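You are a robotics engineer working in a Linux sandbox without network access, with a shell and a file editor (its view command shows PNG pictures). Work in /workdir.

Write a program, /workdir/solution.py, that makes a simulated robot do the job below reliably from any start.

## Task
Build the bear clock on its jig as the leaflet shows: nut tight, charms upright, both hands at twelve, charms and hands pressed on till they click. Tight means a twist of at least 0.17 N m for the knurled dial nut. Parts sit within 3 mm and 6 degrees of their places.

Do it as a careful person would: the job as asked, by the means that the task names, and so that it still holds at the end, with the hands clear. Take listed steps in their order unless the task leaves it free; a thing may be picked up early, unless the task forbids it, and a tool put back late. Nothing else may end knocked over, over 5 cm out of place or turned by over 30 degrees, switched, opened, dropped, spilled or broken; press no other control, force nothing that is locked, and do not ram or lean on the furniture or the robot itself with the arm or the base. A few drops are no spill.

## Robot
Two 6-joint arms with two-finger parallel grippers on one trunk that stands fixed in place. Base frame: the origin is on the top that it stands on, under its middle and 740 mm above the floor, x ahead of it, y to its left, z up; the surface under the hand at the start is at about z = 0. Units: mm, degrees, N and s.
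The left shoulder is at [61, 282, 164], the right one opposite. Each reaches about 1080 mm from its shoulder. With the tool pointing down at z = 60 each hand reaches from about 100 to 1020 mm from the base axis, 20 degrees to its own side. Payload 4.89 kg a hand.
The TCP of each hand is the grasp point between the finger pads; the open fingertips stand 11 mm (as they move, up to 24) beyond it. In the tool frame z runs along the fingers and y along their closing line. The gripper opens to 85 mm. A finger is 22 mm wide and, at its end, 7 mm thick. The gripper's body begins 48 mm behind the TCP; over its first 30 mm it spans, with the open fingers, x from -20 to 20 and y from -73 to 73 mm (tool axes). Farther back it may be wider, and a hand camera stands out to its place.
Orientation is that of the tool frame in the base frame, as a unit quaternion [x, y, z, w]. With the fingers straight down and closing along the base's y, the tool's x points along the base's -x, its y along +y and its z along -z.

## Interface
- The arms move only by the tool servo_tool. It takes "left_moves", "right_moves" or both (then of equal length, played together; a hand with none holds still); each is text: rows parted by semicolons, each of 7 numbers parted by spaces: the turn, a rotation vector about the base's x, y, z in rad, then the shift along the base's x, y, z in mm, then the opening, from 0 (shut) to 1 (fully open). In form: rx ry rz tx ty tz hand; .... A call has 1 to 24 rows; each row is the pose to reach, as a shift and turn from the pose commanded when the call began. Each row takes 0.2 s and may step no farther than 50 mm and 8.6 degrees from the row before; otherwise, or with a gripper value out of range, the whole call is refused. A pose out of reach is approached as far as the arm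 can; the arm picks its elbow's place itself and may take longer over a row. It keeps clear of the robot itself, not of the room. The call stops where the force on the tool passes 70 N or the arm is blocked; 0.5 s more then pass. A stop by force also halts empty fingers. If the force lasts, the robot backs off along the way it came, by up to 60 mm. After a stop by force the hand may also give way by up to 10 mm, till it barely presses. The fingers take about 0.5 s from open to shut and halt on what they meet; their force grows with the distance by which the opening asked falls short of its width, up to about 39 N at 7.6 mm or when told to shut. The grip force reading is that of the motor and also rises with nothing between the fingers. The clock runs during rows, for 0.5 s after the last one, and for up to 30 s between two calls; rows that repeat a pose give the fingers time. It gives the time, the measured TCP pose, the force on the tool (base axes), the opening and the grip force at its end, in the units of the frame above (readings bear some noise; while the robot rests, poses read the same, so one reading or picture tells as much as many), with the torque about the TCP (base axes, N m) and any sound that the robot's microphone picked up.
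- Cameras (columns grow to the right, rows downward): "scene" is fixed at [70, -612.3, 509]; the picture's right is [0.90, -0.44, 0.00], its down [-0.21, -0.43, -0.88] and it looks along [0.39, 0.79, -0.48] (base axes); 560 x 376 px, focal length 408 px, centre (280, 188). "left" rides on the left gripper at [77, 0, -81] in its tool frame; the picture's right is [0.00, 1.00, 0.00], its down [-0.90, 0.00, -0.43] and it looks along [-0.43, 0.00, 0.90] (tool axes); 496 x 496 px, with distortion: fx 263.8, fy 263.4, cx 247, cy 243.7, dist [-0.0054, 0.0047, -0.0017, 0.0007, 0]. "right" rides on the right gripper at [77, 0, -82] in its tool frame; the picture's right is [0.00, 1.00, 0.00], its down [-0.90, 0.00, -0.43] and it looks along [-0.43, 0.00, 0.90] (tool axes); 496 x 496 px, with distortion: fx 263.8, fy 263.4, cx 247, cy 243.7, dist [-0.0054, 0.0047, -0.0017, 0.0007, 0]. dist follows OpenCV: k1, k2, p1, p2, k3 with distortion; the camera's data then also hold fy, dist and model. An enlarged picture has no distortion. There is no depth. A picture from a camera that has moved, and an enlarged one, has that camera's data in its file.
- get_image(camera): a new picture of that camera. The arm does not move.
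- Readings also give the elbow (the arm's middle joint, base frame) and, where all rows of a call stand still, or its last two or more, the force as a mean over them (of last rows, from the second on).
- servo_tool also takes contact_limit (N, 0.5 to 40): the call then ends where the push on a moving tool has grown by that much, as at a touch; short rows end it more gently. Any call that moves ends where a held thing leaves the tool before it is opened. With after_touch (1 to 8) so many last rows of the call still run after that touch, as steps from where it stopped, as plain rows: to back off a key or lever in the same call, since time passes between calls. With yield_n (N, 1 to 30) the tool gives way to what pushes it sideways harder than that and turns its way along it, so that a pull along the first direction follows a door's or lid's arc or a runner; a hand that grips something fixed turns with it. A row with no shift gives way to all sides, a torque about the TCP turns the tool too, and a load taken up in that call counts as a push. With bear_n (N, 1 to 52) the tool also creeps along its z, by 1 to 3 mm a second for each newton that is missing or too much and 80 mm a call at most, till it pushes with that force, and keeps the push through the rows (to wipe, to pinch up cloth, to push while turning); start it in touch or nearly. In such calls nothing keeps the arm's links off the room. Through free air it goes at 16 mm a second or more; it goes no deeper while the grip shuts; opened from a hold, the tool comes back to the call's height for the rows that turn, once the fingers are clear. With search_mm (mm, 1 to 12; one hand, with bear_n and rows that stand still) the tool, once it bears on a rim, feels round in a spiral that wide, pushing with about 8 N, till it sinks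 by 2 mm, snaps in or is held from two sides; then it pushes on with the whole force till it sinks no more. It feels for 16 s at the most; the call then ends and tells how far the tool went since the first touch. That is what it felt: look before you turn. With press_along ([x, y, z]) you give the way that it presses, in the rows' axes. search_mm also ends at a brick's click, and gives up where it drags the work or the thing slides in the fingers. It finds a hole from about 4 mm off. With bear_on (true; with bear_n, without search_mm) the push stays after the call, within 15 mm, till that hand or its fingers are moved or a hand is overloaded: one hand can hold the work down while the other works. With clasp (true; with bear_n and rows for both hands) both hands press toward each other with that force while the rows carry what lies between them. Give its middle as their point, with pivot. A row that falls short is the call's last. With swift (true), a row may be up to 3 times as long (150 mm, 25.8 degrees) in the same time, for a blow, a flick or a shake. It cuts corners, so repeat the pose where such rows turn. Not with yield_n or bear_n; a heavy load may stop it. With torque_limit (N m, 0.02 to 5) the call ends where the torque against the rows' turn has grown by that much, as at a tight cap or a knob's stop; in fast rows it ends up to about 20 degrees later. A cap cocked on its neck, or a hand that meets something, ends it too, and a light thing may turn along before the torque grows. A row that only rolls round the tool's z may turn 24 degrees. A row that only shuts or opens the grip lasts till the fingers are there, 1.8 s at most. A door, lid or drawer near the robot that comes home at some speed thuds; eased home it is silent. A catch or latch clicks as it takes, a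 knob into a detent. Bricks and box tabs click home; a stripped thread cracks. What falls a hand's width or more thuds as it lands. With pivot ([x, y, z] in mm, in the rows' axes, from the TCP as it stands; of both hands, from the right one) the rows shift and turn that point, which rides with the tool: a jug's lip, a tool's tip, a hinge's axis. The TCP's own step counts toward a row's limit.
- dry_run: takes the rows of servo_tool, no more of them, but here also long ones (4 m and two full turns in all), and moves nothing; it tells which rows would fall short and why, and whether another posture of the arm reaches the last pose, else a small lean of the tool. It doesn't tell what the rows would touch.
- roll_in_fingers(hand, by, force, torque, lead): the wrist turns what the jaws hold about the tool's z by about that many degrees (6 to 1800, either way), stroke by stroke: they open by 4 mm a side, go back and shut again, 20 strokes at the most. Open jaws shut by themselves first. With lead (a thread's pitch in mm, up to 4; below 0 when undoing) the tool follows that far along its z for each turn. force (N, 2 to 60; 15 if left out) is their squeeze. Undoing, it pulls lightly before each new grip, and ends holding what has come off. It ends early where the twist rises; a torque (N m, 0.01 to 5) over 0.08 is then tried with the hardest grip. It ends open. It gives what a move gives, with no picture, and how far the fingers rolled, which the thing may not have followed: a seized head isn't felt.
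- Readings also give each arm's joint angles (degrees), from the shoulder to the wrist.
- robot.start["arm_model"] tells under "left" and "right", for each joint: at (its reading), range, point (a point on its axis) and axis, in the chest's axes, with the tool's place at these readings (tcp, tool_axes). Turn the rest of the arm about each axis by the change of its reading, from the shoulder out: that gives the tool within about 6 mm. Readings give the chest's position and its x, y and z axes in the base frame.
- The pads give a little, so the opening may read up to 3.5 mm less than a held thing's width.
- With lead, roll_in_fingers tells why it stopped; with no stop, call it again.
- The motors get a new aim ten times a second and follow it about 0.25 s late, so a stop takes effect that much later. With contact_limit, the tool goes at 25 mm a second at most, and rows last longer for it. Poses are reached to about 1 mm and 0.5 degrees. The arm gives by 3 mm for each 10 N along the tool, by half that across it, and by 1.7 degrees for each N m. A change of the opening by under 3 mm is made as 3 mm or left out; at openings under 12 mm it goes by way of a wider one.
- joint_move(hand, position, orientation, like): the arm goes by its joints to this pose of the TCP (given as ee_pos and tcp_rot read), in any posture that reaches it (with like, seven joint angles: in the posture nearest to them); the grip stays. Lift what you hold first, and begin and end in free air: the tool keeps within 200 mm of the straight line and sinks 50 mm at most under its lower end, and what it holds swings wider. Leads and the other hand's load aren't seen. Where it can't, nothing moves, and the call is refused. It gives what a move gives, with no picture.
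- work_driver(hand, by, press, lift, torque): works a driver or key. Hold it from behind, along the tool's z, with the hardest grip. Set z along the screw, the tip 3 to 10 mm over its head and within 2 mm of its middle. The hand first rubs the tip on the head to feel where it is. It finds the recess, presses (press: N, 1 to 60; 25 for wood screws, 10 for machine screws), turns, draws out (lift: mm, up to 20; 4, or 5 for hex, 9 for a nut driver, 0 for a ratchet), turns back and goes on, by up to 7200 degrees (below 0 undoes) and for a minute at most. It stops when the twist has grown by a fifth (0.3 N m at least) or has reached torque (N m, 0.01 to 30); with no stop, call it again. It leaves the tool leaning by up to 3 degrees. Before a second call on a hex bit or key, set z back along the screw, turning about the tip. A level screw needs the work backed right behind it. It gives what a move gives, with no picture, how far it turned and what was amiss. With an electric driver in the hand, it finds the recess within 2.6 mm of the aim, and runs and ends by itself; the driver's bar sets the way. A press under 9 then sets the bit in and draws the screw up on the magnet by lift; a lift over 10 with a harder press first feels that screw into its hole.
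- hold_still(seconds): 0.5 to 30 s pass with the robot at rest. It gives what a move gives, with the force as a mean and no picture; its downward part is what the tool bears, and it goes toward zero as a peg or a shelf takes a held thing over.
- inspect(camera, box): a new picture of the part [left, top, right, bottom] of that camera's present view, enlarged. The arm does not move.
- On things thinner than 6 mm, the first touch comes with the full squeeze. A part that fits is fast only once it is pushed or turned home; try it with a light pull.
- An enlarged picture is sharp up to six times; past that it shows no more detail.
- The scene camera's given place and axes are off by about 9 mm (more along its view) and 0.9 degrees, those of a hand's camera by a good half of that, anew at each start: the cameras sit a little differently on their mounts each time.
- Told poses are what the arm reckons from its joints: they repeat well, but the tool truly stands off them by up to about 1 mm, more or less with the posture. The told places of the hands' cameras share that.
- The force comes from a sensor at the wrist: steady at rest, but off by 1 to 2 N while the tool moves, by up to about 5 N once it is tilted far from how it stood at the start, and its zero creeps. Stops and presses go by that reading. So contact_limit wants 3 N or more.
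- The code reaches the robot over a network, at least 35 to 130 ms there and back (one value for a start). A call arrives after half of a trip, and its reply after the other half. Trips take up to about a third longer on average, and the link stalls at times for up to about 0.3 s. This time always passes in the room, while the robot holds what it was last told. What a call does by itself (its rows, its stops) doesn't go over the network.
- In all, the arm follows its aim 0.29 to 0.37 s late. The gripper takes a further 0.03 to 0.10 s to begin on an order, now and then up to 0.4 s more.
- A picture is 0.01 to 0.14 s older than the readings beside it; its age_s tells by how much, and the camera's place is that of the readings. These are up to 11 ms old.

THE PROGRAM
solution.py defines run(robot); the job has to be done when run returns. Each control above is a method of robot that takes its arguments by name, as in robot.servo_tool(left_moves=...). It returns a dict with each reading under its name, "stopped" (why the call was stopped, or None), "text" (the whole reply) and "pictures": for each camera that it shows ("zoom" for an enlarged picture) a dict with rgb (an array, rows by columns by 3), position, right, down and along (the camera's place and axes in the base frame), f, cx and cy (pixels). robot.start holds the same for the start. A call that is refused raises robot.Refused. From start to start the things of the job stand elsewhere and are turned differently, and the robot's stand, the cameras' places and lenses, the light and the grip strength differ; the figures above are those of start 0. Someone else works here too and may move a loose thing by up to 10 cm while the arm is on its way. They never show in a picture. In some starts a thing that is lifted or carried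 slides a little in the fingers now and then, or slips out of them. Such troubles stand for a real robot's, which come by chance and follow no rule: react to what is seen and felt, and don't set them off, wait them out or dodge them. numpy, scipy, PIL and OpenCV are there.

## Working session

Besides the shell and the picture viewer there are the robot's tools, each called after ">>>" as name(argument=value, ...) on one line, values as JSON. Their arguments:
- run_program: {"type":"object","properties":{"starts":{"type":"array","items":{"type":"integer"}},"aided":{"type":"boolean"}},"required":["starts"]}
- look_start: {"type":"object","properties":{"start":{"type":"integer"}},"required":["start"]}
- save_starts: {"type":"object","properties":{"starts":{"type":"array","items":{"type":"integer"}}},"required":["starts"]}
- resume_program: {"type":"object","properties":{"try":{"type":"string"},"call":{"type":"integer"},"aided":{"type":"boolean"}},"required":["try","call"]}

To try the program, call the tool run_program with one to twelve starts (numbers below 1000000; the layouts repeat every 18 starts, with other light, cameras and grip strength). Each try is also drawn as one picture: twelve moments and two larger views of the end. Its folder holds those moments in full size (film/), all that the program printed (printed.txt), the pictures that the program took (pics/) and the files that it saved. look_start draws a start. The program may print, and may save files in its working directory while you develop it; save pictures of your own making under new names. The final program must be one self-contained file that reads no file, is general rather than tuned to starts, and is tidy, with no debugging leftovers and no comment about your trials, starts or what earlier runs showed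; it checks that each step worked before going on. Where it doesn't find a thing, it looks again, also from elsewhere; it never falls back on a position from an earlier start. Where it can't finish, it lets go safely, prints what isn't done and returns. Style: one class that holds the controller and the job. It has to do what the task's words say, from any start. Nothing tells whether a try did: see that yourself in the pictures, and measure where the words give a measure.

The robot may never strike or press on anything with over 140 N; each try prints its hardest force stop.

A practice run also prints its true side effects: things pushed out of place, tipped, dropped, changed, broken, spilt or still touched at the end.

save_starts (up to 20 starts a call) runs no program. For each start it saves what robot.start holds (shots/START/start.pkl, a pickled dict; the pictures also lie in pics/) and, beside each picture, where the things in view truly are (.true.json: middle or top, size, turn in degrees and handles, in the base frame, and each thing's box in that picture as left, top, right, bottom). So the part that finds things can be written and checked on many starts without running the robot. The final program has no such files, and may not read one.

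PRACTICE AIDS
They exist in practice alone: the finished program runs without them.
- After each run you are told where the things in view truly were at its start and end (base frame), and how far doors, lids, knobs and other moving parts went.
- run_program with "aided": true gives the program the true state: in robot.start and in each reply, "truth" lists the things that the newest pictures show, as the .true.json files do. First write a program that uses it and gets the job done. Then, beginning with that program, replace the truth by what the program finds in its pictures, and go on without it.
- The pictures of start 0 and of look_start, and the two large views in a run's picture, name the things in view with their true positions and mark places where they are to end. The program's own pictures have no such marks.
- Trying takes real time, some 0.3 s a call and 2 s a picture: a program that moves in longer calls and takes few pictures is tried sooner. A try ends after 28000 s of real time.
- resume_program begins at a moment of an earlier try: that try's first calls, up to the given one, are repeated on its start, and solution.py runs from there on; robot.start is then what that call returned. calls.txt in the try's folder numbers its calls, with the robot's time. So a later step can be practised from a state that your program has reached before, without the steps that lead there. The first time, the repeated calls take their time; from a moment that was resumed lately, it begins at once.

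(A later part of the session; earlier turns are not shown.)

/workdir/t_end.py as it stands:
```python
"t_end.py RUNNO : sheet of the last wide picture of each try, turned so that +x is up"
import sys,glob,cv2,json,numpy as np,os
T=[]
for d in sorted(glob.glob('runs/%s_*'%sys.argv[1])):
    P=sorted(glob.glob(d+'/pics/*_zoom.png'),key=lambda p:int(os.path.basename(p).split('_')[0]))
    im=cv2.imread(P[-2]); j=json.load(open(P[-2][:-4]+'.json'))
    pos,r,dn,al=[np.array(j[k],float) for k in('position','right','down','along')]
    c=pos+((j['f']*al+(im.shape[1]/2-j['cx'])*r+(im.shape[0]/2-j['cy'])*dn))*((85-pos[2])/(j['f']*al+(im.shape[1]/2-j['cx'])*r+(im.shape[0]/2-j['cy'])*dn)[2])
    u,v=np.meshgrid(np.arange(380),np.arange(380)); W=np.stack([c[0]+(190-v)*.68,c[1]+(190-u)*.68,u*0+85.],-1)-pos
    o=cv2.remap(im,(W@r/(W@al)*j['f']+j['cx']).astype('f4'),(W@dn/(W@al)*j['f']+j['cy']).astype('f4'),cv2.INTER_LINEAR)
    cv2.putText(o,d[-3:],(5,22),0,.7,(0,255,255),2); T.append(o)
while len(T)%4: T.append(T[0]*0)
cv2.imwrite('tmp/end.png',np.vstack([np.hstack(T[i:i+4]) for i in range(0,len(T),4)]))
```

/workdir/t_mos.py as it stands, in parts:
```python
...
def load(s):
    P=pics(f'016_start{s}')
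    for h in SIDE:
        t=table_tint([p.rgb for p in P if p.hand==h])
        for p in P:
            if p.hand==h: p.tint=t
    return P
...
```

View /workdir/tmp/end.png

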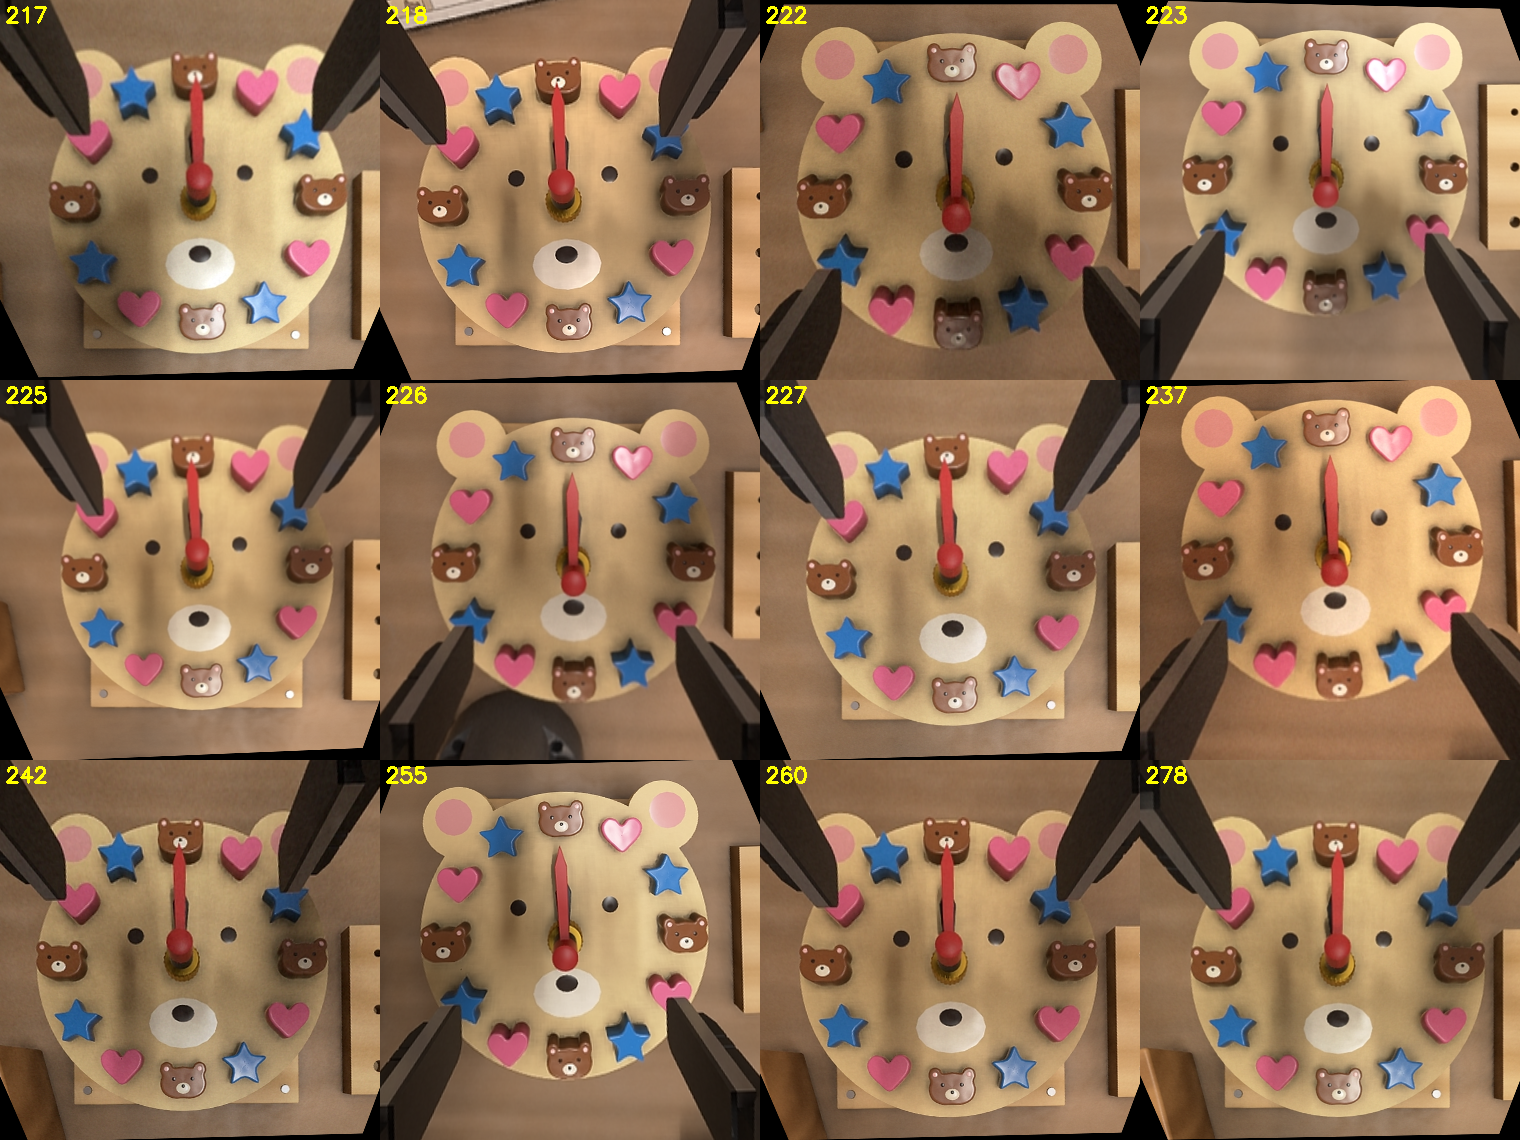

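>>> run_program(starts=[228,229,230,231,232,234,235,236,238,239,240,269])

```text
start 228: the program ran to its end; ended at 1294 s after 761 calls; force stops 0; side effects: none; picture: runs/072_start228/film.png
truly, at the start (base frame, mm): clock movement middle [488.0, 357.0, 27.0], turned -62.0 degrees; bear dial middle [313.0, 624.0, 65.0], turned -59.0 degrees; knurled dial nut middle [519.0, 176.0, 5.0], turned -1.0 degrees; pegged bear middle [230.0, 113.0, 16.0], turned -85.0 degrees; pegged bear middle [191.0, 10.0, 10.0], turned 103.0 degrees; pegged bear middle [230.0, -77.0, 9.0], turned -86.0 degrees; pegged heart middle [398.0, 92.0, 9.0], turned -59.0 degrees; pegged heart middle [442.0, 274.0, 9.0], turned 52.0 degrees; pegged heart middle [242.0, 227.0, 9.0], turned -68.0 degrees; pegged star middle [490.0, 76.0, 9.0], turned -35.0 degrees; pegged star middle [445.0, 160.0, 9.0], turned 175.0 degrees; pegged star middle [165.0, 73.0, 9.0], turned -142.0 degrees; hour hand middle [424.0, 28.0, 5.0], turned -89.0 degrees; minute hand middle [477.0, -82.0, 6.0], turned -42.0 degrees; wooden block middle [315.0, 625.0, 30.0], turned -59.0 degrees; thumb nut middle [435.0, -180.0, 7.0], turned -90.0 degrees
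truly, at the end (base frame, mm): clock movement middle [317.0, 359.0, 73.0], turned -90.0 degrees; bear dial middle [309.0, 359.0, 67.0], turned -90.0 degrees; knurled dial nut middle [306.0, 359.0, 76.0], turned -122.0 degrees; pegged bear middle [393.0, 360.0, 73.0], turned -89.0 degrees; pegged bear middle [306.0, 445.0, 73.0], turned -90.0 degrees; pegged bear middle [308.0, 273.0, 73.0], turned -88.0 degrees; pegged bear middle [221.0, 358.0, 73.0], turned -90.0 degrees; pegged heart middle [263.0, 284.0, 73.0], turned -90.0 degrees; pegged heart middle [230.0, 401.0, 73.0], turned -88.0 degrees; pegged heart middle [380.0, 317.0, 73.0], turned -89.0 degrees; pegged heart middle [347.0, 434.0, 73.0], turned -89.0 degrees; pegged star middle [232.0, 317.0, 73.0], turned -17.0 degrees; pegged star middle [263.0, 432.0, 73.0], turned -161.0 degrees; pegged star middle [348.0, 286.0, 73.0], turned 54.0 degrees; pegged star middle [379.0, 402.0, 73.0], turned 127.0 degrees; hour hand middle [327.0, 360.0, 87.0], turned -88.0 degrees
The clock is built.

start 229: the program ran to its end; ended at 1430 s after 828 calls; force stops 0; side effects: none; picture: runs/072_start229/film.png
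truly, at the start (base frame, mm): clock movement middle [494.0, 425.0, 27.0], turned 66.0 degrees; bear dial middle [304.0, 652.0, 65.0], turned -109.0 degrees; knurled dial nut middle [405.0, 101.0, 5.0], turned -127.0 degrees; pegged bear middle [133.0, 276.0, 9.0], turned -157.0 degrees; pegged bear middle [76.0, 221.0, 9.0], turned 55.0 degrees; pegged bear middle [192.0, 37.0, 10.0], turned 114.0 degrees; pegged bear middle [276.0, -92.0, 9.0], turned -156.0 degrees; pegged heart middle [124.0, 4.0, 9.0], turned 149.0 degrees; pegged heart middle [179.0, 283.0, 9.0], turned 24.0 degrees; pegged heart middle [527.0, 176.0, 9.0], turned 48.0 degrees; pegged heart middle [363.0, 210.0, 8.0], turned 93.0 degrees; pegged star middle [151.0, 199.0, 9.0], turned -163.0 degrees; pegged star middle [499.0, 95.0, 9.0], turned 72.0 degrees; pegged star middle [419.0, 240.0, 9.0], turned -158.0 degrees; pegged star middle [438.0, 186.0, 9.0], turned -171.0 degrees; hour hand middle [427.0, -8.0, 5.0], turned -115.0 degrees
truly, at the end (base frame, mm): clock movement middle [317.0, 360.0, 73.0], turned -90.0 degrees; bear dial middle [309.0, 360.0, 67.0], turned -88.0 degrees; knurled dial nut middle [306.0, 360.0, 76.0], turned 115.0 degrees; pegged bear middle [393.0, 364.0, 73.0], turned -89.0 degrees; pegged bear middle [310.0, 274.0, 73.0], turned -87.0 degrees; pegged bear middle [221.0, 356.0, 73.0], turned -87.0 degrees; pegged bear middle [303.0, 446.0, 73.0], turned -87.0 degrees; pegged heart middle [345.0, 436.0, 73.0], turned -87.0 degrees; pegged heart middle [381.0, 320.0, 73.0], turned -87.0 degrees; pegged heart middle [229.0, 400.0, 73.0], turned -87.0 degrees; pegged star middle [232.0, 315.0, 73.0], turned 57.0 degrees; pegged star middle [379.0, 407.0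, 73.0], turned -16.0 degrees; pegged star middle [350.0, 288.0, 73.0], turned 55.0 degrees; pegged star middle [258.0, 433.0, 73.0], turned 57.0 degrees; hour hand middle [327.0, 361.0, 87.0], turned -87.0 degrees; minute hand middle [336.0, 362.0, 99.0], turned -86.0 degrees
The clock is built.

start 230: the program ran to its end; ended at 1210 s after 711 calls; force stops 0; side effects: none; picture: runs/072_start230/film.png
truly, at the start (base frame, mm): clock movement middle [568.0, -173.0, 27.0], turned -172.0 degrees; bear dial middle [268.0, 540.0, 65.0], turned -114.0 degrees; knurled dial nut middle [537.0, 56.0, 5.0], turned -95.0 degrees; pegged bear middle [80.0, 185.0, 9.0], turned 124.0 degrees; pegged bear middle [139.0, 133.0, 9.0], turned 100.0 degrees; pegged bear middle [230.0, -43.0, 16.0], turned -97.0 degrees; pegged bear middle [147.0, -118.0, 9.0], turned -114.0 degrees; pegged heart middle [253.0, 139.0, 9.0], turned 106.0 degrees; pegged heart middle [373.0, -191.0, 9.0], turned -60.0 degrees; pegged heart middle [466.0, 88.0, 9.0], turned -178.0 degrees; pegged star middle [272.0, -139.0, 9.0], turned -109.0 degrees; pegged star middle [482.0, 220.0, 9.0], turned 55.0 degrees; pegged star middle [413.0, 81.0, 9.0], turned 70.0 degrees; pegged star middle [131.0, -8.0, 9.0], turned 93.0 degrees; hour hand middle [554.0, -48.0, 5.0], turned -91.0 degrees; minute hand middle [459.0, -118.0, 6.0], turned -56.0 degrees
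truly, at the end (base frame, mm): bear dial middle [308.0, 260.0, 67.0], turned -89.0 degrees; knurled dial nut middle [305.0, 260.0, 76.0], turned 157.0 degrees; pegged bear middle [307.0, 174.0, 73.0], turned -90.0 degrees; pegged bear middle [392.0, 261.0, 73.0], turned -88.0 degrees; pegged bear middle [305.0, 346.0, 73.0], turned -89.0 degrees; pegged bear middle [220.0, 259.0, 73.0], turned -89.0 degrees; pegged heart middle [379.0, 217.0, 73.0], turned -90.0 degrees; pegged heart middle [229.0, 302.0, 73.0], turned -89.0 degrees; pegged heart middle [347.0, 335.0, 73.0], turned -90.0 degrees; pegged heart middle [262.0, 185.0, 73.0], turned -88.0 degrees; pegged star middle [378.0, 303.0, 73.0], turned 126.0 degrees; pegged star middle [233.0, 216.0, 73.0], turned -90.0 degrees; pegged star middle [349.0, 187.0, 73.0], turned -17.0 degrees; pegged star middle [262.0, 335.0, 73.0], turned -18.0 degrees; hour hand middle [326.0, 260.0, 87.0], turned -89.0 degrees; minute hand middle [336.0, 259.0, 99.0], turned -91.0 degrees
The clock is built.

start 231: the program ran to its end; ended at 1346 s after 788 calls; force stops 0; side effects: none; picture: runs/072_start231/film.png
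truly, at the start (base frame, mm): clock movement middle [453.0, 411.0, 27.0], turned -16.0 degrees; bear dial middle [212.0, 562.0, 65.0], turned -107.0 degrees; knurled dial nut middle [416.0, 151.0, 5.0], turned -62.0 degrees; pegged bear middle [78.0, 211.0, 9.0], turned -81.0 degrees; pegged bear middle [180.0, 63.0, 16.0], turned -85.0 degrees; pegged bear middle [180.0, 7.0, 16.0], turned -97.0 degrees; pegged bear middle [163.0, -124.0, 9.0], turned 24.0 degrees; pegged heart middle [91.0, 46.0, 9.0], turned 179.0 degrees; pegged heart middle [237.0, 177.0, 9.0], turned 58.0 degrees; pegged heart middle [423.0, 286.0, 9.0], turned -23.0 degrees; pegged heart middle [25.0, 208.0, 9.0], turned 91.0 degrees; pegged star middle [309.0, -139.0, 9.0], turned -12.0 degrees; pegged star middle [380.0, 85.0, 9.0], turned -83.0 degrees; pegged star middle [536.0, 103.0, 9.0], turned 105.0 degrees; pegged star middle [434.0, 97.0, 9.0], turned -85.0 degrees; hour hand middle [483.0, 6.0, 5.0], turned -82.0 degrees
truly, at the end (base frame, mm): clock movement middle [266.0, 310.0, 73.0], turned -90.0 degrees; bear dial middle [258.0, 310.0, 67.0], turned -88.0 degrees; knurled dial nut middle [255.0, 310.0, 76.0], turned -177.0 degrees; pegged bear middle [342.0, 313.0, 73.0], turned -89.0 degrees; pegged bear middle [254.0, 396.0, 73.0], turned -89.0 degrees; pegged bear middle [258.0, 224.0, 73.0], turned -89.0 degrees; pegged bear middle [170.0, 308.0, 73.0], turned -89.0 degrees; pegged heart middle [295.0, 386.0, 73.0], turned -89.0 degrees; pegged heart middle [330.0, 269.0, 73.0], turned -88.0 degrees; pegged heart middle [213.0, 234.0, 73.0], turned -88.0 degrees; pegged heart middle [178.0, 351.0, 73.0], turned -91.0 degrees; pegged star middle [329.0, 354.0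, 73.0], turned -161.0 degrees; pegged star middle [299.0, 236.0, 73.0], turned 128.0 degrees; pegged star middle [210.0, 385.0, 73.0], turned -16.0 degrees; pegged star middle [180.0, 264.0, 73.0], turned 127.0 degrees; hour hand middle [276.0, 311.0, 87.0], turned -88.0 degrees
The clock is built.

start 232: the program ran to its end; ended at 1287 s after 777 calls; force stops 0; side effects: none; picture: runs/072_start232/film.png
truly, at the start (base frame, mm): clock movement middle [434.0, 63.0, 27.0], turned 160.0 degrees; bear dial middle [405.0, 558.0, 65.0], turned -84.0 degrees; knurled dial nut middle [568.0, 72.0, 5.0], turned -51.0 degrees; pegged bear middle [230.0, 69.0, 16.0], turned -90.0 degrees; pegged bear middle [230.0, 13.0, 16.0], turned -85.0 degrees; pegged bear middle [230.0, -43.0, 16.0], turned -97.0 degrees; pegged heart middle [336.0, 129.0, 9.0], turned -171.0 degrees; pegged heart middle [496.0, 180.0, 9.0], turned -116.0 degrees; pegged heart middle [266.0, 135.0, 9.0], turned -150.0 degrees; pegged star middle [470.0, -186.0, 9.0], turned 36.0 degrees; pegged star middle [524.0, 301.0, 9.0], turned -86.0 degrees; pegged star middle [511.0, 31.0, 9.0], turned -112.0 degrees; pegged star middle [185.0, 132.0, 9.0], turned -102.0 degrees; hour hand middle [580.0, 9.0, 5.0], turned -64.0 degrees; minute hand middle [473.0, -113.0, 6.0], turned -45.0 degrees; leaflet middle [656.0, 326.0, 133.0], turned -90.0 degrees
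truly, at the end (base frame, mm): clock movement middle [316.0, 260.0, 73.0], turned -90.0 degrees; bear dial middle [308.0, 259.0, 67.0], turned -90.0 degrees; knurled dial nut middle [305.0, 260.0, 76.0], turned -169.0 degrees; pegged bear middle [307.0, 173.0, 73.0], turned -90.0 degrees; pegged bear middle [220.0, 259.0, 73.0], turned -89.0 degrees; pegged bear middle [306.0, 345.0, 73.0], turned -90.0 degrees; pegged bear middle [392.0, 260.0, 73.0], turned -89.0 degrees; pegged heart middle [347.0, 334.0, 73.0], turned -89.0 degrees; pegged heart middle [262.0, 185.0, 73.0], turned -88.0 degrees; pegged heart middle [229.0, 302.0, 73.0], turned -90.0 degrees; pegged heart middle [379.0, 217.0, 73.0], turned -90.0 degrees; pegged star middle [381.0, 303.0, 73.0], turned -88.0 degrees; pegged star middle [230.0, 215.0, 73.0], turned 126.0 degrees; pegged star middle [260.0, 333.0, 73.0], turned 126.0 degrees; pegged star middle [349.0, 184.0, 73.0], turned -161.0 degrees; hour hand middle [326.0, 260.0, 87.0], turned -89.0 degrees
The clock is built.

start 234: the program ran to its end; ended at 1328 s after 783 calls; force stops 0; side effects: none; picture: runs/072_start234/film.png
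truly, at the start (base frame, mm): clock movement middle [503.0, 72.0, 27.0], turned -174.0 degrees; bear dial middle [260.0, 584.0, 65.0], turned -55.0 degrees; knurled dial nut middle [498.0, -44.0, 5.0], turned 157.0 degrees; pegged bear middle [317.0, 94.0, 10.0], turned 116.0 degrees; pegged bear middle [265.0, 8.0, 16.0], turned -95.0 degrees; pegged bear middle [255.0, -47.0, 16.0], turned -107.0 degrees; pegged bear middle [245.0, -102.0, 16.0], turned -94.0 degrees; pegged heart middle [173.0, -59.0, 9.0], turned -31.0 degrees; pegged heart middle [546.0, 238.0, 9.0], turned 2.0 degrees; pegged heart middle [508.0, 159.0, 9.0], turned 92.0 degrees; pegged heart middle [140.0, 166.0, 9.0], turned -167.0 degrees; pegged star middle [274.0, -219.0, 9.0], turned -91.0 degrees; pegged star middle [436.0, 261.0, 9.0], turned 62.0 degrees; pegged star middle [178.0, 59.0, 9.0], turned 38.0 degrees; pegged star middle [324.0, -203.0, 9.0], turned -162.0 degrees; hour hand middle [641.0, -64.0, 5.0], turned -159.0 degrees
truly, at the end (base frame, mm): bear dial middle [308.0, 260.0, 67.0], turned -90.0 degrees; knurled dial nut middle [305.0, 260.0, 76.0], turned 43.0 degrees; pegged bear middle [392.0, 260.0, 73.0], turned -90.0 degrees; pegged bear middle [220.0, 260.0, 73.0], turned -90.0 degrees; pegged bear middle [306.0, 346.0, 73.0], turned -90.0 degrees; pegged bear middle [306.0, 174.0, 73.0], turned -89.0 degrees; pegged heart middle [347.0, 335.0, 73.0], turned -91.0 degrees; pegged heart middle [261.0, 185.0, 73.0], turned -91.0 degrees; pegged heart middle [229.0, 303.0, 73.0], turned -90.0 degrees; pegged heart middle [379.0, 217.0, 73.0], turned -92.0 degrees; pegged star middle [378.0, 302.0, 73.0], turned 126.0 degrees; pegged star middle [348.0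, 187.0, 73.0], turned -19.0 degrees; pegged star middle [232.0, 217.0, 73.0], turned -91.0 degrees; pegged star middle [260.0, 333.0, 73.0], turned 125.0 degrees; hour hand middle [326.0, 261.0, 87.0], turned -88.0 degrees; minute hand middle [335.0, 260.0, 99.0], turned -90.0 degrees
The clock is built.

start 235: the program ran to its end; ended at 1323 s after 779 calls; force stops 0; side effects: none; picture: runs/072_start235/film.png
truly, at the start (base frame, mm): clock movement middle [576.0, -38.0, 27.0], turned -69.0 degrees; bear dial middle [269.0, 533.0, 65.0], turned -85.0 degrees; knurled dial nut middle [460.0, 188.0, 5.0], turned 64.0 degrees; pegged bear middle [298.0, 128.0, 9.0], turned -156.0 degrees; pegged bear middle [230.0, 13.0, 16.0], turned -85.0 degrees; pegged bear middle [230.0, -43.0, 16.0], turned -97.0 degrees; pegged bear middle [230.0, -99.0, 16.0], turned -84.0 degrees; pegged heart middle [552.0, 273.0, 9.0], turned -31.0 degrees; pegged heart middle [75.0, 112.0, 9.0], turned 131.0 degrees; pegged heart middle [159.0, -27.0, 9.0], turned -61.0 degrees; pegged heart middle [118.0, 27.0, 9.0], turned 173.0 degrees; pegged star middle [292.0, -186.0, 9.0], turned 87.0 degrees; pegged star middle [340.0, -213.0, 9.0], turned 97.0 degrees; pegged star middle [488.0, 270.0, 9.0], turned -9.0 degrees; pegged star middle [427.0, 135.0, 9.0], turned -115.0 degrees; hour hand middle [476.0, 27.0, 5.0], turned 43.0 degrees
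truly, at the end (base frame, mm): clock movement middle [316.0, 260.0, 73.0], turned -90.0 degrees; bear dial middle [308.0, 260.0, 67.0], turned -89.0 degrees; knurled dial nut middle [305.0, 260.0, 76.0], turned -46.0 degrees; pegged bear middle [392.0, 261.0, 73.0], turned -88.0 degrees; pegged bear middle [220.0, 258.0, 73.0], turned -89.0 degrees; pegged bear middle [305.0, 346.0, 73.0], turned -89.0 degrees; pegged bear middle [308.0, 174.0, 73.0], turned -89.0 degrees; pegged heart middle [379.0, 218.0, 73.0], turned -89.0 degrees; pegged heart middle [346.0, 335.0, 73.0], turned -89.0 degrees; pegged heart middle [262.0, 185.0, 73.0], turned -89.0 degrees; pegged heart middle [229.0, 302.0, 73.0], turned -90.0 degrees; pegged star middle [379.0, 306.0, 73.0], turned -17.0 degrees; pegged star middle [261.0, 335.0, 73.0], turned -18.0 degrees; pegged star middle [350.0, 185.0, 73.0], turned -162.0 degrees; pegged star middle [232.0, 214.0, 73.0], turned -162.0 degrees; hour hand middle [326.0, 260.0, 87.0], turned -89.0 degrees
The clock is built.

start 236: the program ran to its end; ended at 1534 s after 839 calls; force stops 0; side effects: none; picture: runs/072_start236/film.png
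truly, at the start (base frame, mm): clock movement middle [440.0, 178.0, 27.0], turned 161.0 degrees; bear dial middle [340.0, 636.0, 65.0], turned -106.0 degrees; knurled dial nut middle [529.0, 44.0, 5.0], turned -115.0 degrees; pegged bear middle [284.0, 206.0, 10.0], turned -86.0 degrees; pegged bear middle [230.0, 113.0, 16.0], turned -85.0 degrees; pegged bear middle [230.0, 57.0, 16.0], turned -97.0 degrees; pegged bear middle [251.0, -76.0, 9.0], turned 1.0 degrees; pegged heart middle [452.0, 283.0, 9.0], turned -77.0 degrees; pegged heart middle [541.0, -42.0, 9.0], turned 8.0 degrees; pegged heart middle [526.0, 97.0, 9.0], turned -2.0 degrees; pegged star middle [177.0, 254.0, 9.0], turned -95.0 degrees; pegged star middle [120.0, 118.0, 9.0], turned 90.0 degrees; pegged star middle [459.0, 91.0, 9.0], turned -9.0 degrees; pegged star middle [563.0, 158.0, 9.0], turned 2.0 degrees; hour hand middle [463.0, 29.0, 5.0], turned -69.0 degrees; minute hand middle [473.0, -39.0, 6.0], turned -128.0 degrees
truly, at the end (base frame, mm): clock movement middle [316.0, 360.0, 73.0], turned -90.0 degrees; bear dial middle [308.0, 360.0, 67.0], turned -88.0 degrees; knurled dial nut middle [305.0, 360.0, 76.0], turned 135.0 degrees; pegged bear middle [393.0, 363.0, 73.0], turned -88.0 degrees; pegged bear middle [310.0, 274.0, 73.0], turned -88.0 degrees; pegged bear middle [221.0, 357.0, 73.0], turned -88.0 degrees; pegged bear middle [304.0, 446.0, 73.0], turned -87.0 degrees; pegged heart middle [381.0, 320.0, 73.0], turned -88.0 degrees; pegged heart middle [264.0, 284.0, 73.0], turned -89.0 degrees; pegged heart middle [345.0, 436.0, 73.0], turned -88.0 degrees; pegged heart middle [229.0, 401.0, 73.0], turned -88.0 degrees; pegged star middle [350.0, 286.0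, 73.0], turned 129.0 degrees; pegged star middle [233.0, 316.0, 73.0], turned -16.0 degrees; pegged star middle [379.0, 404.0, 73.0], turned -159.0 degrees; pegged star middle [261.0, 433.0, 73.0], turned -87.0 degrees; hour hand middle [326.0, 361.0, 87.0], turned -88.0 degrees
The clock is built.

start 238: the program ran to its end; ended at 1409 s after 845 calls; force stops 0; side effects: none; picture: runs/072_start238/film.png
truly, at the start (base frame, mm): clock movement middle [537.0, 124.0, 27.0], turned 107.0 degrees; bear dial middle [232.0, 639.0, 65.0], turned -90.0 degrees; knurled dial nut middle [424.0, 83.0, 5.0], turned 0.0 degrees; pegged bear middle [133.0, 198.0, 9.0], turned -60.0 degrees; pegged bear middle [230.0, 57.0, 16.0], turned -97.0 degrees; pegged bear middle [108.0, 11.0, 9.0], turned -104.0 degrees; pegged heart middle [316.0, 211.0, 9.0], turned -4.0 degrees; pegged heart middle [125.0, 84.0, 9.0], turned 138.0 degrees; pegged heart middle [234.0, -86.0, 9.0], turned 43.0 degrees; pegged star middle [454.0, 162.0, 9.0], turned -88.0 degrees; pegged star middle [495.0, 247.0, 9.0], turned 132.0 degrees; pegged star middle [175.0, 343.0, 8.0], turned 45.0 degrees; pegged star middle [261.0, 208.0, 10.0], turned -147.0 degrees; hour hand middle [441.0, 41.0, 5.0], turned -80.0 degrees; minute hand middle [444.0, -89.0, 6.0], turned -32.0 degrees; wooden block middle [234.0, 639.0, 30.0], turned -90.0 degrees
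truly, at the end (base frame, mm): clock movement middle [316.0, 361.0, 73.0], turned -90.0 degrees; bear dial middle [307.0, 361.0, 67.0], turned -89.0 degrees; knurled dial nut middle [305.0, 361.0, 76.0], turned -100.0 degrees; pegged bear middle [307.0, 275.0, 73.0], turned -89.0 degrees; pegged bear middle [392.0, 362.0, 73.0], turned -90.0 degrees; pegged bear middle [220.0, 360.0, 73.0], turned -90.0 degrees; pegged bear middle [305.0, 447.0, 73.0], turned -90.0 degrees; pegged heart middle [229.0, 403.0, 73.0], turned -89.0 degrees; pegged heart middle [379.0, 318.0, 73.0], turned -90.0 degrees; pegged heart middle [262.0, 286.0, 73.0], turned -90.0 degrees; pegged heart middle [346.0, 436.0, 73.0], turned -89.0 degrees; pegged star middle [379.0, 403.0, 73.0], turned -160.0 degrees; pegged star middle [262.0, 435.0, 73.0], turned -89.0 degrees; pegged star middle [349.0, 285.0, 73.0], turned -161.0 degrees; pegged star middle [232.0, 317.0, 73.0], turned -90.0 degrees; hour hand middle [326.0, 360.0, 87.0], turned -90.0 degrees
The clock is built.

start 239: the program ran to its end; ended at 1294 s after 784 calls; force stops 0; side effects: none; picture: runs/072_start239/film.png
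truly, at the start (base frame, mm): clock movement middle [476.0, 118.0, 27.0], turned 98.0 degrees; bear dial middle [382.0, 505.0, 65.0], turned -89.0 degrees; knurled dial nut middle [399.0, 107.0, 5.0], turned 174.0 degrees; pegged bear middle [141.0, 95.0, 9.0], turned 94.0 degrees; pegged bear middle [89.0, 50.0, 9.0], turned 56.0 degrees; pegged bear middle [180.0, 7.0, 16.0], turned -97.0 degrees; pegged bear middle [101.0, -66.0, 9.0], turned 74.0 degrees; pegged heart middle [274.0, -150.0, 9.0], turned 94.0 degrees; pegged heart middle [381.0, 250.0, 8.0], turned 22.0 degrees; pegged heart middle [406.0, 190.0, 9.0], turned -177.0 degrees; pegged heart middle [374.0, 60.0, 9.0], turned -3.0 degrees; pegged star middle [396.0, 369.0, 9.0], turned 11.0 degrees; pegged star middle [74.0, -121.0, 9.0], turned -153.0 degrees; pegged star middle [59.0, 232.0, 9.0], turned -22.0 degrees; hour hand middle [378.0, -22.0, 5.0], turned -81.0 degrees; minute hand middle [547.0, -61.0, 6.0], turned -142.0 degrees
truly, at the end (base frame, mm): bear dial middle [258.0, 310.0, 67.0], turned -87.0 degrees; knurled dial nut middle [255.0, 310.0, 76.0], turned 74.0 degrees; pegged bear middle [342.0, 314.0, 73.0], turned -88.0 degrees; pegged bear middle [260.0, 224.0, 73.0], turned -87.0 degrees; pegged bear middle [170.0, 306.0, 73.0], turned -88.0 degrees; pegged bear middle [252.0, 396.0, 73.0], turned -87.0 degrees; pegged heart middle [294.0, 386.0, 73.0], turned -86.0 degrees; pegged heart middle [331.0, 270.0, 73.0], turned -90.0 degrees; pegged heart middle [215.0, 233.0, 73.0], turned -87.0 degrees; pegged heart middle [178.0, 349.0, 73.0], turned -88.0 degrees; pegged star middle [302.0, 236.0, 73.0], turned -158.0 degrees; pegged star middle [181.0, 264.0, 73.0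], turned 56.0 degrees; pegged star middle [326.0, 357.0, 73.0], turned 57.0 degrees; pegged star middle [209.0, 381.0, 73.0], turned -159.0 degrees; hour hand middle [276.0, 311.0, 87.0], turned -88.0 degrees; minute hand middle [285.0, 311.0, 99.0], turned -88.0 degrees
The clock is built.

start 240: the program ran to its end; ended at 1397 s after 813 calls; force stops 0; side effects: none; picture: runs/072_start240/film.png
truly, at the start (base frame, mm): clock movement middle [449.0, 711.0, 27.0], turned -132.0 degrees; bear dial middle [320.0, 1053.0, 65.0], turned -80.0 degrees; knurled dial nut middle [425.0, 622.0, 5.0], turned -57.0 degrees; pegged bear middle [156.0, 676.0, 9.0], turned 30.0 degrees; pegged bear middle [193.0, 404.0, 9.0], turned -73.0 degrees; pegged heart middle [534.0, 485.0, 9.0], turned -2.0 degrees; pegged heart middle [414.0, 525.0, 9.0], turned 158.0 degrees; pegged heart middle [481.0, 439.0, 9.0], turned 150.0 degrees; pegged heart middle [281.0, 337.0, 9.0], turned -79.0 degrees; pegged star middle [432.0, 834.0, 9.0], turned -108.0 degrees; pegged star middle [429.0, 341.0, 9.0], turned -53.0 degrees; pegged star middle [354.0, 561.0, 9.0], turned -65.0 degrees; pegged star middle [368.0, 656.0, 9.0], turned 94.0 degrees; hour hand middle [507.0, 527.0, 5.0], turned -77.0 degrees; minute hand middle [412.0, 454.0, 6.0], turned 177.0 degrees; wooden block middle [322.0, 1053.0, 30.0], turned -80.0 degrees
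truly, at the end (base frame, mm): clock movement middle [267.0, 811.0, 73.0], turned -90.0 degrees; bear dial middle [259.0, 811.0, 67.0], turned -89.0 degrees; knurled dial nut middle [256.0, 811.0, 76.0], turned -163.0 degrees; pegged bear middle [343.0, 811.0, 73.0], turned -92.0 degrees; pegged bear middle [258.0, 725.0, 73.0], turned -88.0 degrees; pegged bear middle [171.0, 810.0, 73.0], turned -90.0 degrees; pegged bear middle [256.0, 896.0, 73.0], turned -90.0 degrees; pegged heart middle [213.0, 736.0, 73.0], turned -93.0 degrees; pegged heart middle [330.0, 768.0, 73.0], turned -89.0 degrees; pegged heart middle [180.0, 853.0, 73.0], turned -89.0 degrees; pegged heart middle [297.0, 885.0, 73.0], turned -92.0 degrees; pegged star middle [298.0, 736.0, 73.0], turned 129.0 degrees; pegged star middle [330.0, 853.0, 73.0], turned -162.0 degrees; pegged star middle [212.0, 883.0, 73.0], turned -162.0 degrees; pegged star middle [182.0, 768.0, 73.0], turned -18.0 degrees; hour hand middle [277.0, 811.0, 87.0], turned -89.0 degrees
The clock is built.

start 269: the program ran to its end; ended at 1459 s after 807 calls; force stops 0; side effects: none; picture: runs/072_start269/film.png
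truly, at the start (base frame, mm): clock movement middle [480.0, 359.0, 27.0], turned -103.0 degrees; bear dial middle [306.0, 594.0, 65.0], turned -124.0 degrees; knurled dial nut middle [521.0, 132.0, 5.0], turned -49.0 degrees; pegged bear middle [340.0, 228.0, 9.0], turned 57.0 degrees; pegged bear middle [230.0, 113.0, 16.0], turned -85.0 degrees; pegged bear middle [102.0, 213.0, 9.0], turned -107.0 degrees; pegged bear middle [230.0, 1.0, 16.0], turned -84.0 degrees; pegged heart middle [554.0, -19.0, 9.0], turned -100.0 degrees; pegged heart middle [284.0, 113.0, 16.0], turned -84.0 degrees; pegged heart middle [186.0, 334.0, 10.0], turned 36.0 degrees; pegged heart middle [261.0, 204.0, 10.0], turned 75.0 degrees; pegged star middle [273.0, -84.0, 9.0], turned -63.0 degrees; pegged star middle [431.0, 257.0, 12.0], turned -25.0 degrees; pegged star middle [514.0, 46.0, 9.0], turned -9.0 degrees; pegged star middle [115.0, 138.0, 9.0], turned -146.0 degrees; hour hand middle [436.0, 127.0, 5.0], turned -116.0 degrees
truly, at the end (base frame, mm): clock movement middle [316.0, 360.0, 73.0], turned -89.0 degrees; bear dial middle [309.0, 360.0, 67.0], turned -88.0 degrees; knurled dial nut middle [305.0, 360.0, 76.0], turned -164.0 degrees; pegged bear middle [393.0, 363.0, 73.0], turned -88.0 degrees; pegged bear middle [304.0, 446.0, 73.0], turned -89.0 degrees; pegged bear middle [309.0, 274.0, 73.0], turned -88.0 degrees; pegged bear middle [221.0, 357.0, 73.0], turned -88.0 degrees; pegged heart middle [345.0, 436.0, 73.0], turned -87.0 degrees; pegged heart middle [229.0, 401.0, 73.0], turned -88.0 degrees; pegged heart middle [380.0, 319.0, 73.0], turned -87.0 degrees; pegged heart middle [264.0, 284.0, 73.0], turned -88.0 degrees; pegged star middle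 [379.0, 404.0, 73.0], turned -161.0 degrees; pegged star middle [349.0, 286.0, 73.0], turned 127.0 degrees; pegged star middle [261.0, 432.0, 73.0], turned -161.0 degrees; pegged star middle [231.0, 314.0, 73.0], turned 128.0 degrees; hour hand middle [326.0, 360.0, 87.0], turned -89.0 degrees
The clock is built.
```

```bash
cd /workdir && for d in runs/072_*; do cmp solution.py $d/solution.py && echo same $d; done; python3 t_end.py 072; for d in runs/072_*; do echo "== $d"; cat $d/printed.txt | tail -5; done; ls runs/072_start229
```

```text
same runs/072_start228
same runs/072_start229
same runs/072_start230
same runs/072_start231
same runs/072_start232
same runs/072_start234
same runs/072_start235
same runs/072_start236
same runs/072_start238
same runs/072_start239
same runs/072_start240
same runs/072_start269
== runs/072_start228
The clock is built.
== runs/072_start229
The clock is built.
== runs/072_start230
The clock is built.
== runs/072_start231
The clock is built.
== runs/072_start232
The clock is built.
== runs/072_start234
The clock is built.
== runs/072_start235
The clock is built.
== runs/072_start236
The clock is built.
== runs/072_start238
The clock is built.
== runs/072_start239
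The clock is built.
== runs/072_start240
The clock is built.
== runs/072_start269
The clock is built.
calls.txt
film
film.png
pics
printed.txt
solution.py
```

View /workdir/tmp/end.png

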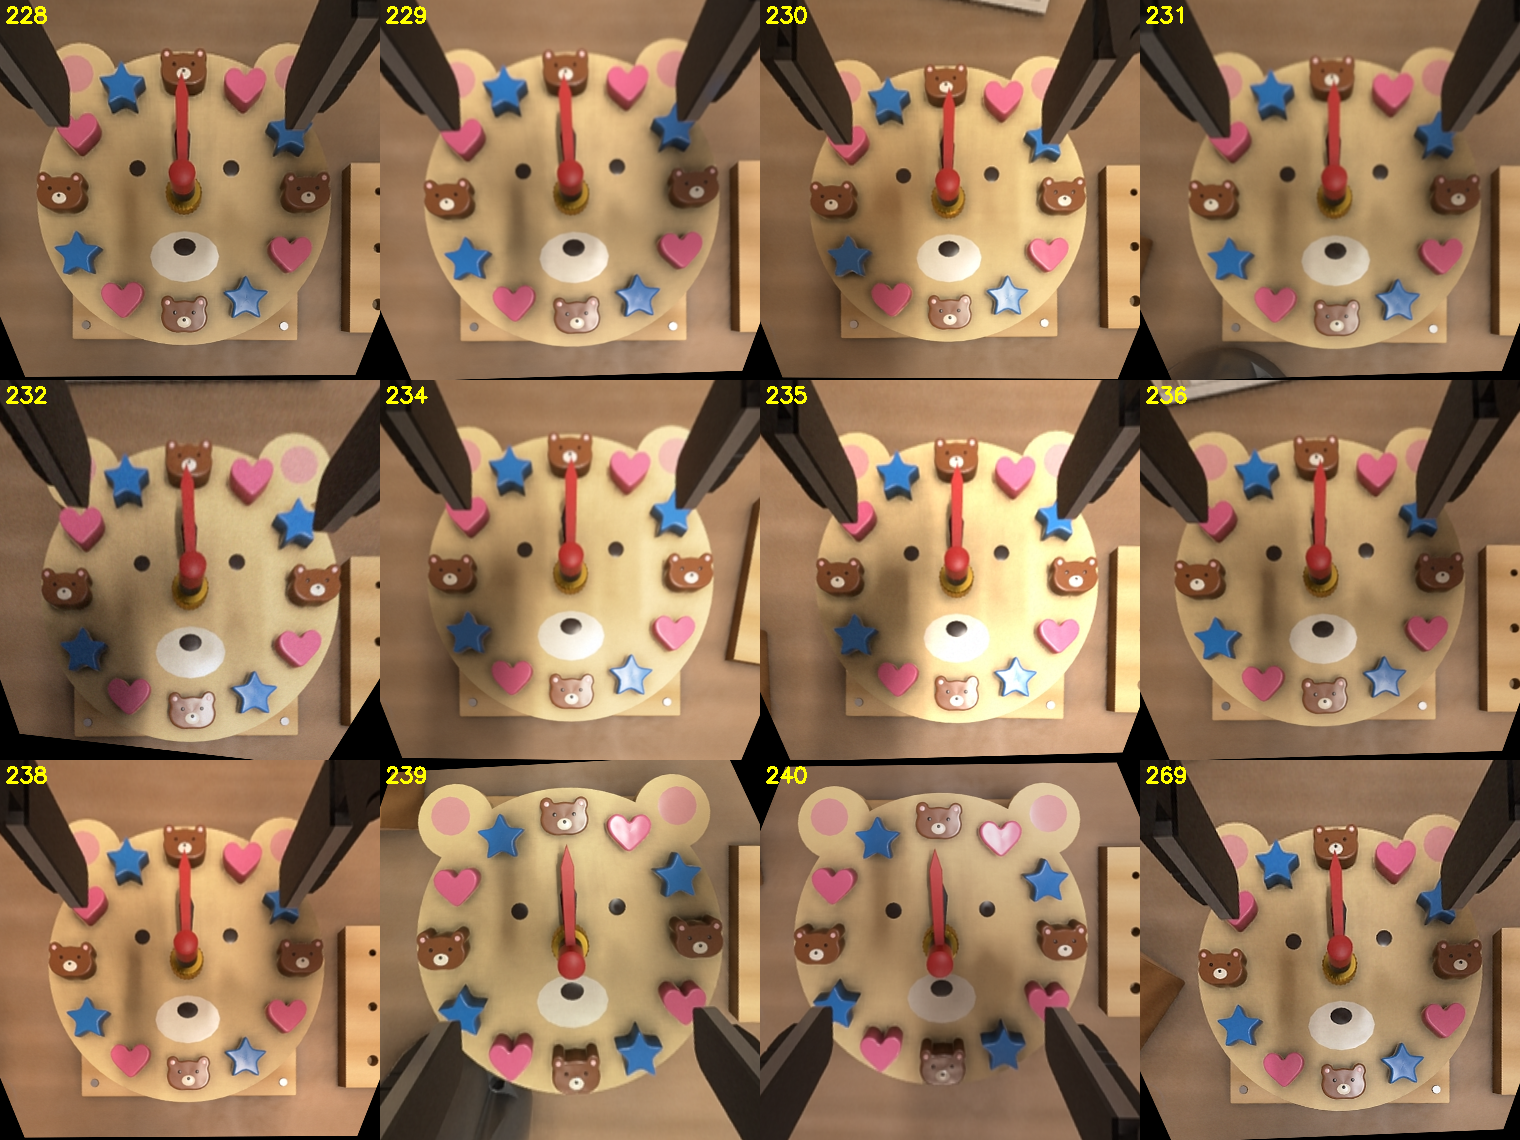

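```bash
cd /workdir && head -20 runs/072_start229/calls.txt | cut -c1-220; grep -il 'leant\|thud\|slip\|left the tool' runs/072_*/calls.txt; cat t_slip.py; cat t_end.py
```

```text
1 5.2 s servo_tool
2 6.1 s servo_tool
3 8.4 s servo_tool
4 9.5 s hold_still
5 9.6 s inspect
6 11.8 s servo_tool
7 12.9 s hold_still
8 13.0 s inspect
9 15.6 s servo_tool
10 16.7 s hold_still
11 16.8 s inspect
12 20.8 s servo_tool
13 21.9 s hold_still
14 22.0 s inspect
15 24.9 s servo_tool
16 26.0 s hold_still
17 26.1 s inspect
18 28.4 s servo_tool
19 29.5 s hold_still
20 29.6 s inspect
from lib import *
for d in sorted(sum([glob.glob(f'/workdir/runs/{r}_start*') for r in sys.argv[1:]],[])):
    R=pickle.load(open(d+'/rec.pkl','rb')); steps=[(int(l.split()[0]),l.split()[3]) for l in open(d+'/log.txt') if '=====' in l]; out=[]
    for i,(n,k,r) in enumerate(R['calls']):
        if isinstance(r,dict):
            s=str(r.get('stopped')); t=r.get('text','')
            st=[b for a,b in steps if a<=i][-1:] 
            if 'left the tool' in s:
                h='left' if 'left hand' in s else 'right'; out.append('%s@%d z%d'%(st[0],i+1,r[h+'_ee_pos'][2]))
            elif 'leant' in t or ('stopped' in s and 'contact' not in s and 'touch' not in s and n=='servo_tool' and not k.get('contact_limit') and not k.get('search_mm')): out.append('!!%s@%d %s'%(st,i+1,s[:70]))
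    print(d.split('/')[-1],out)
"t_end.py RUNNO : sheet of the last wide picture of each try, turned so that +x is up"
import sys,glob,cv2,json,numpy as np,os
T=[]
for d in sorted(glob.glob('runs/%s_*'%sys.argv[1])):
    P=sorted(glob.glob(d+'/pics/*_zoom.png'),key=lambda p:int(os.path.basename(p).split('_')[0]))
    im=cv2.imread(P[-2]); j=json.load(open(P[-2][:-4]+'.json'))
    pos,r,dn,al=[np.array(j[k],float) for k in('position','right','down','along')]
    c=pos+((j['f']*al+(im.shape[1]/2-j['cx'])*r+(im.shape[0]/2-j['cy'])*dn))*((85-pos[2])/(j['f']*al+(im.shape[1]/2-j['cx'])*r+(im.shape[0]/2-j['cy'])*dn)[2])
    u,v=np.meshgrid(np.arange(380),np.arange(380)); W=np.stack([c[0]+(190-v)*.68,c[1]+(190-u)*.68,u*0+85.],-1)-pos
    o=cv2.remap(im,(W@r/(W@al)*j['f']+j['cx']).astype('f4'),(W@dn/(W@al)*j['f']+j['cy']).astype('f4'),cv2.INTER_LINEAR)
    cv2.putText(o,d[-3:],(5,22),0,.7,(0,255,255),2); T.append(o)
while len(T)%4: T.append(T[0]*0)
cv2.imwrite('tmp/end.png',np.vstack([np.hstack(T[i:i+4]) for i in range(0,len(T),4)]))
```

```bash
cd /workdir && python3 - <<'E'
import pickle
R=pickle.load(open('runs/071_start222/rec.pkl','rb'))
for i in list(range(752,758))+[835,836,837]:
    n,k,r=R['calls'][i-1]
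    if isinstance(r,dict):
        print(i,n,k.get('contact_limit'),r.get('left_ee_pos'),r.get('right_ee_pos'),str(r.get('stopped'))[:200], [l for l in r['text'].split('\n') if 'sound' in l.lower() or 'heard' in l.lower()])
E
awk '$1>=745 && $1<=900' runs/071_start222/log.txt | cut -c1-170 | head -60; cmp solution.py tmp/final_072.py && echo final-in-place
```

```text
752 servo_tool None [329.1, 852.6, 116.9] [-73.2, -253.9, 636.9] None []
753 servo_tool None [329.0, 851.2, 116.8] [-73.2, -253.9, 636.9] None []
754 servo_tool 38 [329.6, 851.8, 105.2] [-73.2, -253.9, 636.9] stopped in row 22 (left hand): the force on the tool passed its limit at 70 N (the readings are from after the stop); the commanded pose is now the measured one ['heard: snap']
755 servo_tool None [329.5, 851.6, 106.0] [-73.2, -253.9, 636.9] stopped in row 1 (left hand): the held thing left the tool; the commanded pose is now the measured one []
756 servo_tool None [329.6, 851.6, 106.0] [-73.2, -253.9, 636.9] None []
757 servo_tool None [328.6, 850.8, 138.7] [-73.2, -253.9, 636.9] None []
835 servo_tool 38 [255.0, 808.8, 128.2] [-73.4, -254.4, 636.7] None ['heard: snap']
836 servo_tool None [255.1, 808.7, 130.8] [-73.2, -253.9, 636.9] stopped in row 1 (left hand): the held thing left the tool; the commanded pose is now the measured one []
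837 servo_tool None [255.1, 808.8, 130.8] [-73.2, -253.9, 636.9] None []
 748 1296.9 base 0.93 (255.1 808.2 71.5 yaw -89.5 tilt 0.0)
 749 1296.9 seated star 0.82 (0.1 -0.2 1.3 yaw -0.6 tilt 0.0)
 749 1296.9 PRESS ON
 754 1306.8 pushed 38 [ 0.37 -0.01  0.36] ['snap'] True
 759 1311.6 base 0.94 (255.0 808.4 71.5 yaw -89.5 tilt 0.0)
 760 1311.6 seated star 0.73 (-0.0 0.0 0.5 yaw -0.7 tilt 0.0)
 760 1311.6 ===== hour hand
 766 1320.1 examined hour hand [501.52 521.91  10.43] 2 0.93 ('(486.9 521.7 0.8 yaw -77.3 tilt 0.0)', np.float64(0.8))
 766 1320.1 grip left True cost 3.71 dir 90 pitch 0.0 own 3.4
 771 1325.4 standoff 0.87 (486.8 522.4 0.0 yaw -77.1 tilt 0.0) [-0.1   0.73  0.  ]
 773 1328.4 down [0.6  0.56 0.43] False
 774 1329.7 shut 16.0 15.93
 778 1335.1 held 0.91 0.91 [ 0.54 -0.53 -0.13] [-0.   -0.   -0.21]
 779 1335.1 base 0.98 (254.6 809.7 71.7 yaw -89.5 tilt 0.0)
 785 1346.3 pushed 7 [-0.18 -0.51 -0.94] [] False
 790 1351.5 base 0.98 (254.4 809.7 71.6 yaw -89.5 tilt 0.0)
 791 1351.5 seated hour hand 0.69 (0.2 0.0 1.9 yaw 0.6 tilt 0.0)
 791 1351.5 PRESS ON
 798 1364.1 pushed 38 [-0.18  0.55 -1.12] ['snap'] False
 804 1370.3 base 0.98 (254.2 809.5 71.7 yaw -89.1 tilt 0.0)
 805 1370.3 seated hour hand 0.93 (0.2 -0.0 0.1 yaw 0.3 tilt 0.0)
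 805 1370.3 ===== minute hand
 811 1379.0 examined minute hand [417.55 452.6   11.49] 2 0.95 ('(414.2 484.5 0.5 yaw 177.1 tilt 0.0)', np.float64(0.5))
 811 1379.0 grip left True cost 3.84 dir -90 pitch 0.0 own 3.4
 816 1386.9 standoff 0.72 (413.7 483.8 -0.0 yaw 177.1 tilt 0.0) [-0.46 -0.66 -0.  ]
 818 1389.8 down [-0.51 -0.01  0.23] False
 819 1391.2 shut 16.0 15.91
 823 1397.3 held 0.84 0.84 [ 0.21  1.38 -1.51] [ 0.    0.   -1.03]
 824 1397.3 base 0.97 (255.5 808.4 71.6 yaw -89.0 tilt 0.1)
 826 1402.3 pushed 7 [ 0.19  0.29 -0.21] [] False
 831 1407.7 base 0.96 (255.2 808.5 71.8 yaw -89.1 tilt 0.1)
 832 1407.7 seated minute hand 0.79 (-0.1 -0.0 1.0 yaw 1.2 tilt 0.0)
 832 1407.7 PRESS ON
 835 1415.9 pushed 38 [-0.11  0.27 -0.43] ['snap'] False
 841 1422.3 base 0.97 (255.4 808.5 71.8 yaw -89.0 tilt 0.1)
 842 1422.3 seated minute hand 0.78 (0.0 -0.0 -0.1 yaw -2.1 tilt 0.0)
final-in-place
```

```bash
cd /workdir && python3 - <<'E'
import pickle,glob
for d in sorted(glob.glob('runs/066_*')+glob.glob('runs/071_*')):
    R=pickle.load(open(d+'/rec.pkl','rb')); C=R['calls']; out=[]
    steps=[(int(l.split()[0]),' '.join(l.split()[3:5])) for l in open(d+'/log.txt') if '=====' in l]
    for i,(n,k,r) in enumerate(C):
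        if not isinstance(r,dict): continue
        st=[b for a,b in steps if a<=i][-1:]
        if 'left the tool' in str(r.get('stopped')):
            h='left' if 'left hand' in r['stopped'] else 'right'
            out.append(('left',st,i+1,round(r[h+'_ee_pos'][2]),'after limit',C[i-1][1].get('contact_limit')))
        if 'thud' in r.get('text',''): out.append(('thud',st,i+1))
    print(d[5:],out)
E
```

```text
066_start198 [('left', ['hour hand'], 676, 118, 'after limit', 38)]
066_start199 [('left', ['nut'], 169, 78, 'after limit', None)]
066_start200 [('left', ['nut'], 228, 83, 'after limit', None)]
066_start202 []
066_start203 []
066_start204 []
066_start205 []
066_start206 []
066_start207 [('left', ['movement'], 77, 105, 'after limit', None)]
066_start208 [('left', ['minute hand'], 785, 130, 'after limit', 38)]
066_start215 []
066_start233 []
071_start217 []
071_start218 []
071_start222 [('left', ['star at'], 755, 106, 'after limit', 38), ('left', ['minute hand'], 836, 131, 'after limit', 38)]
071_start223 []
071_start225 []
071_start226 []
071_start227 []
071_start237 []
071_start242 []
071_start255 []
071_start260 []
071_start278 []
```

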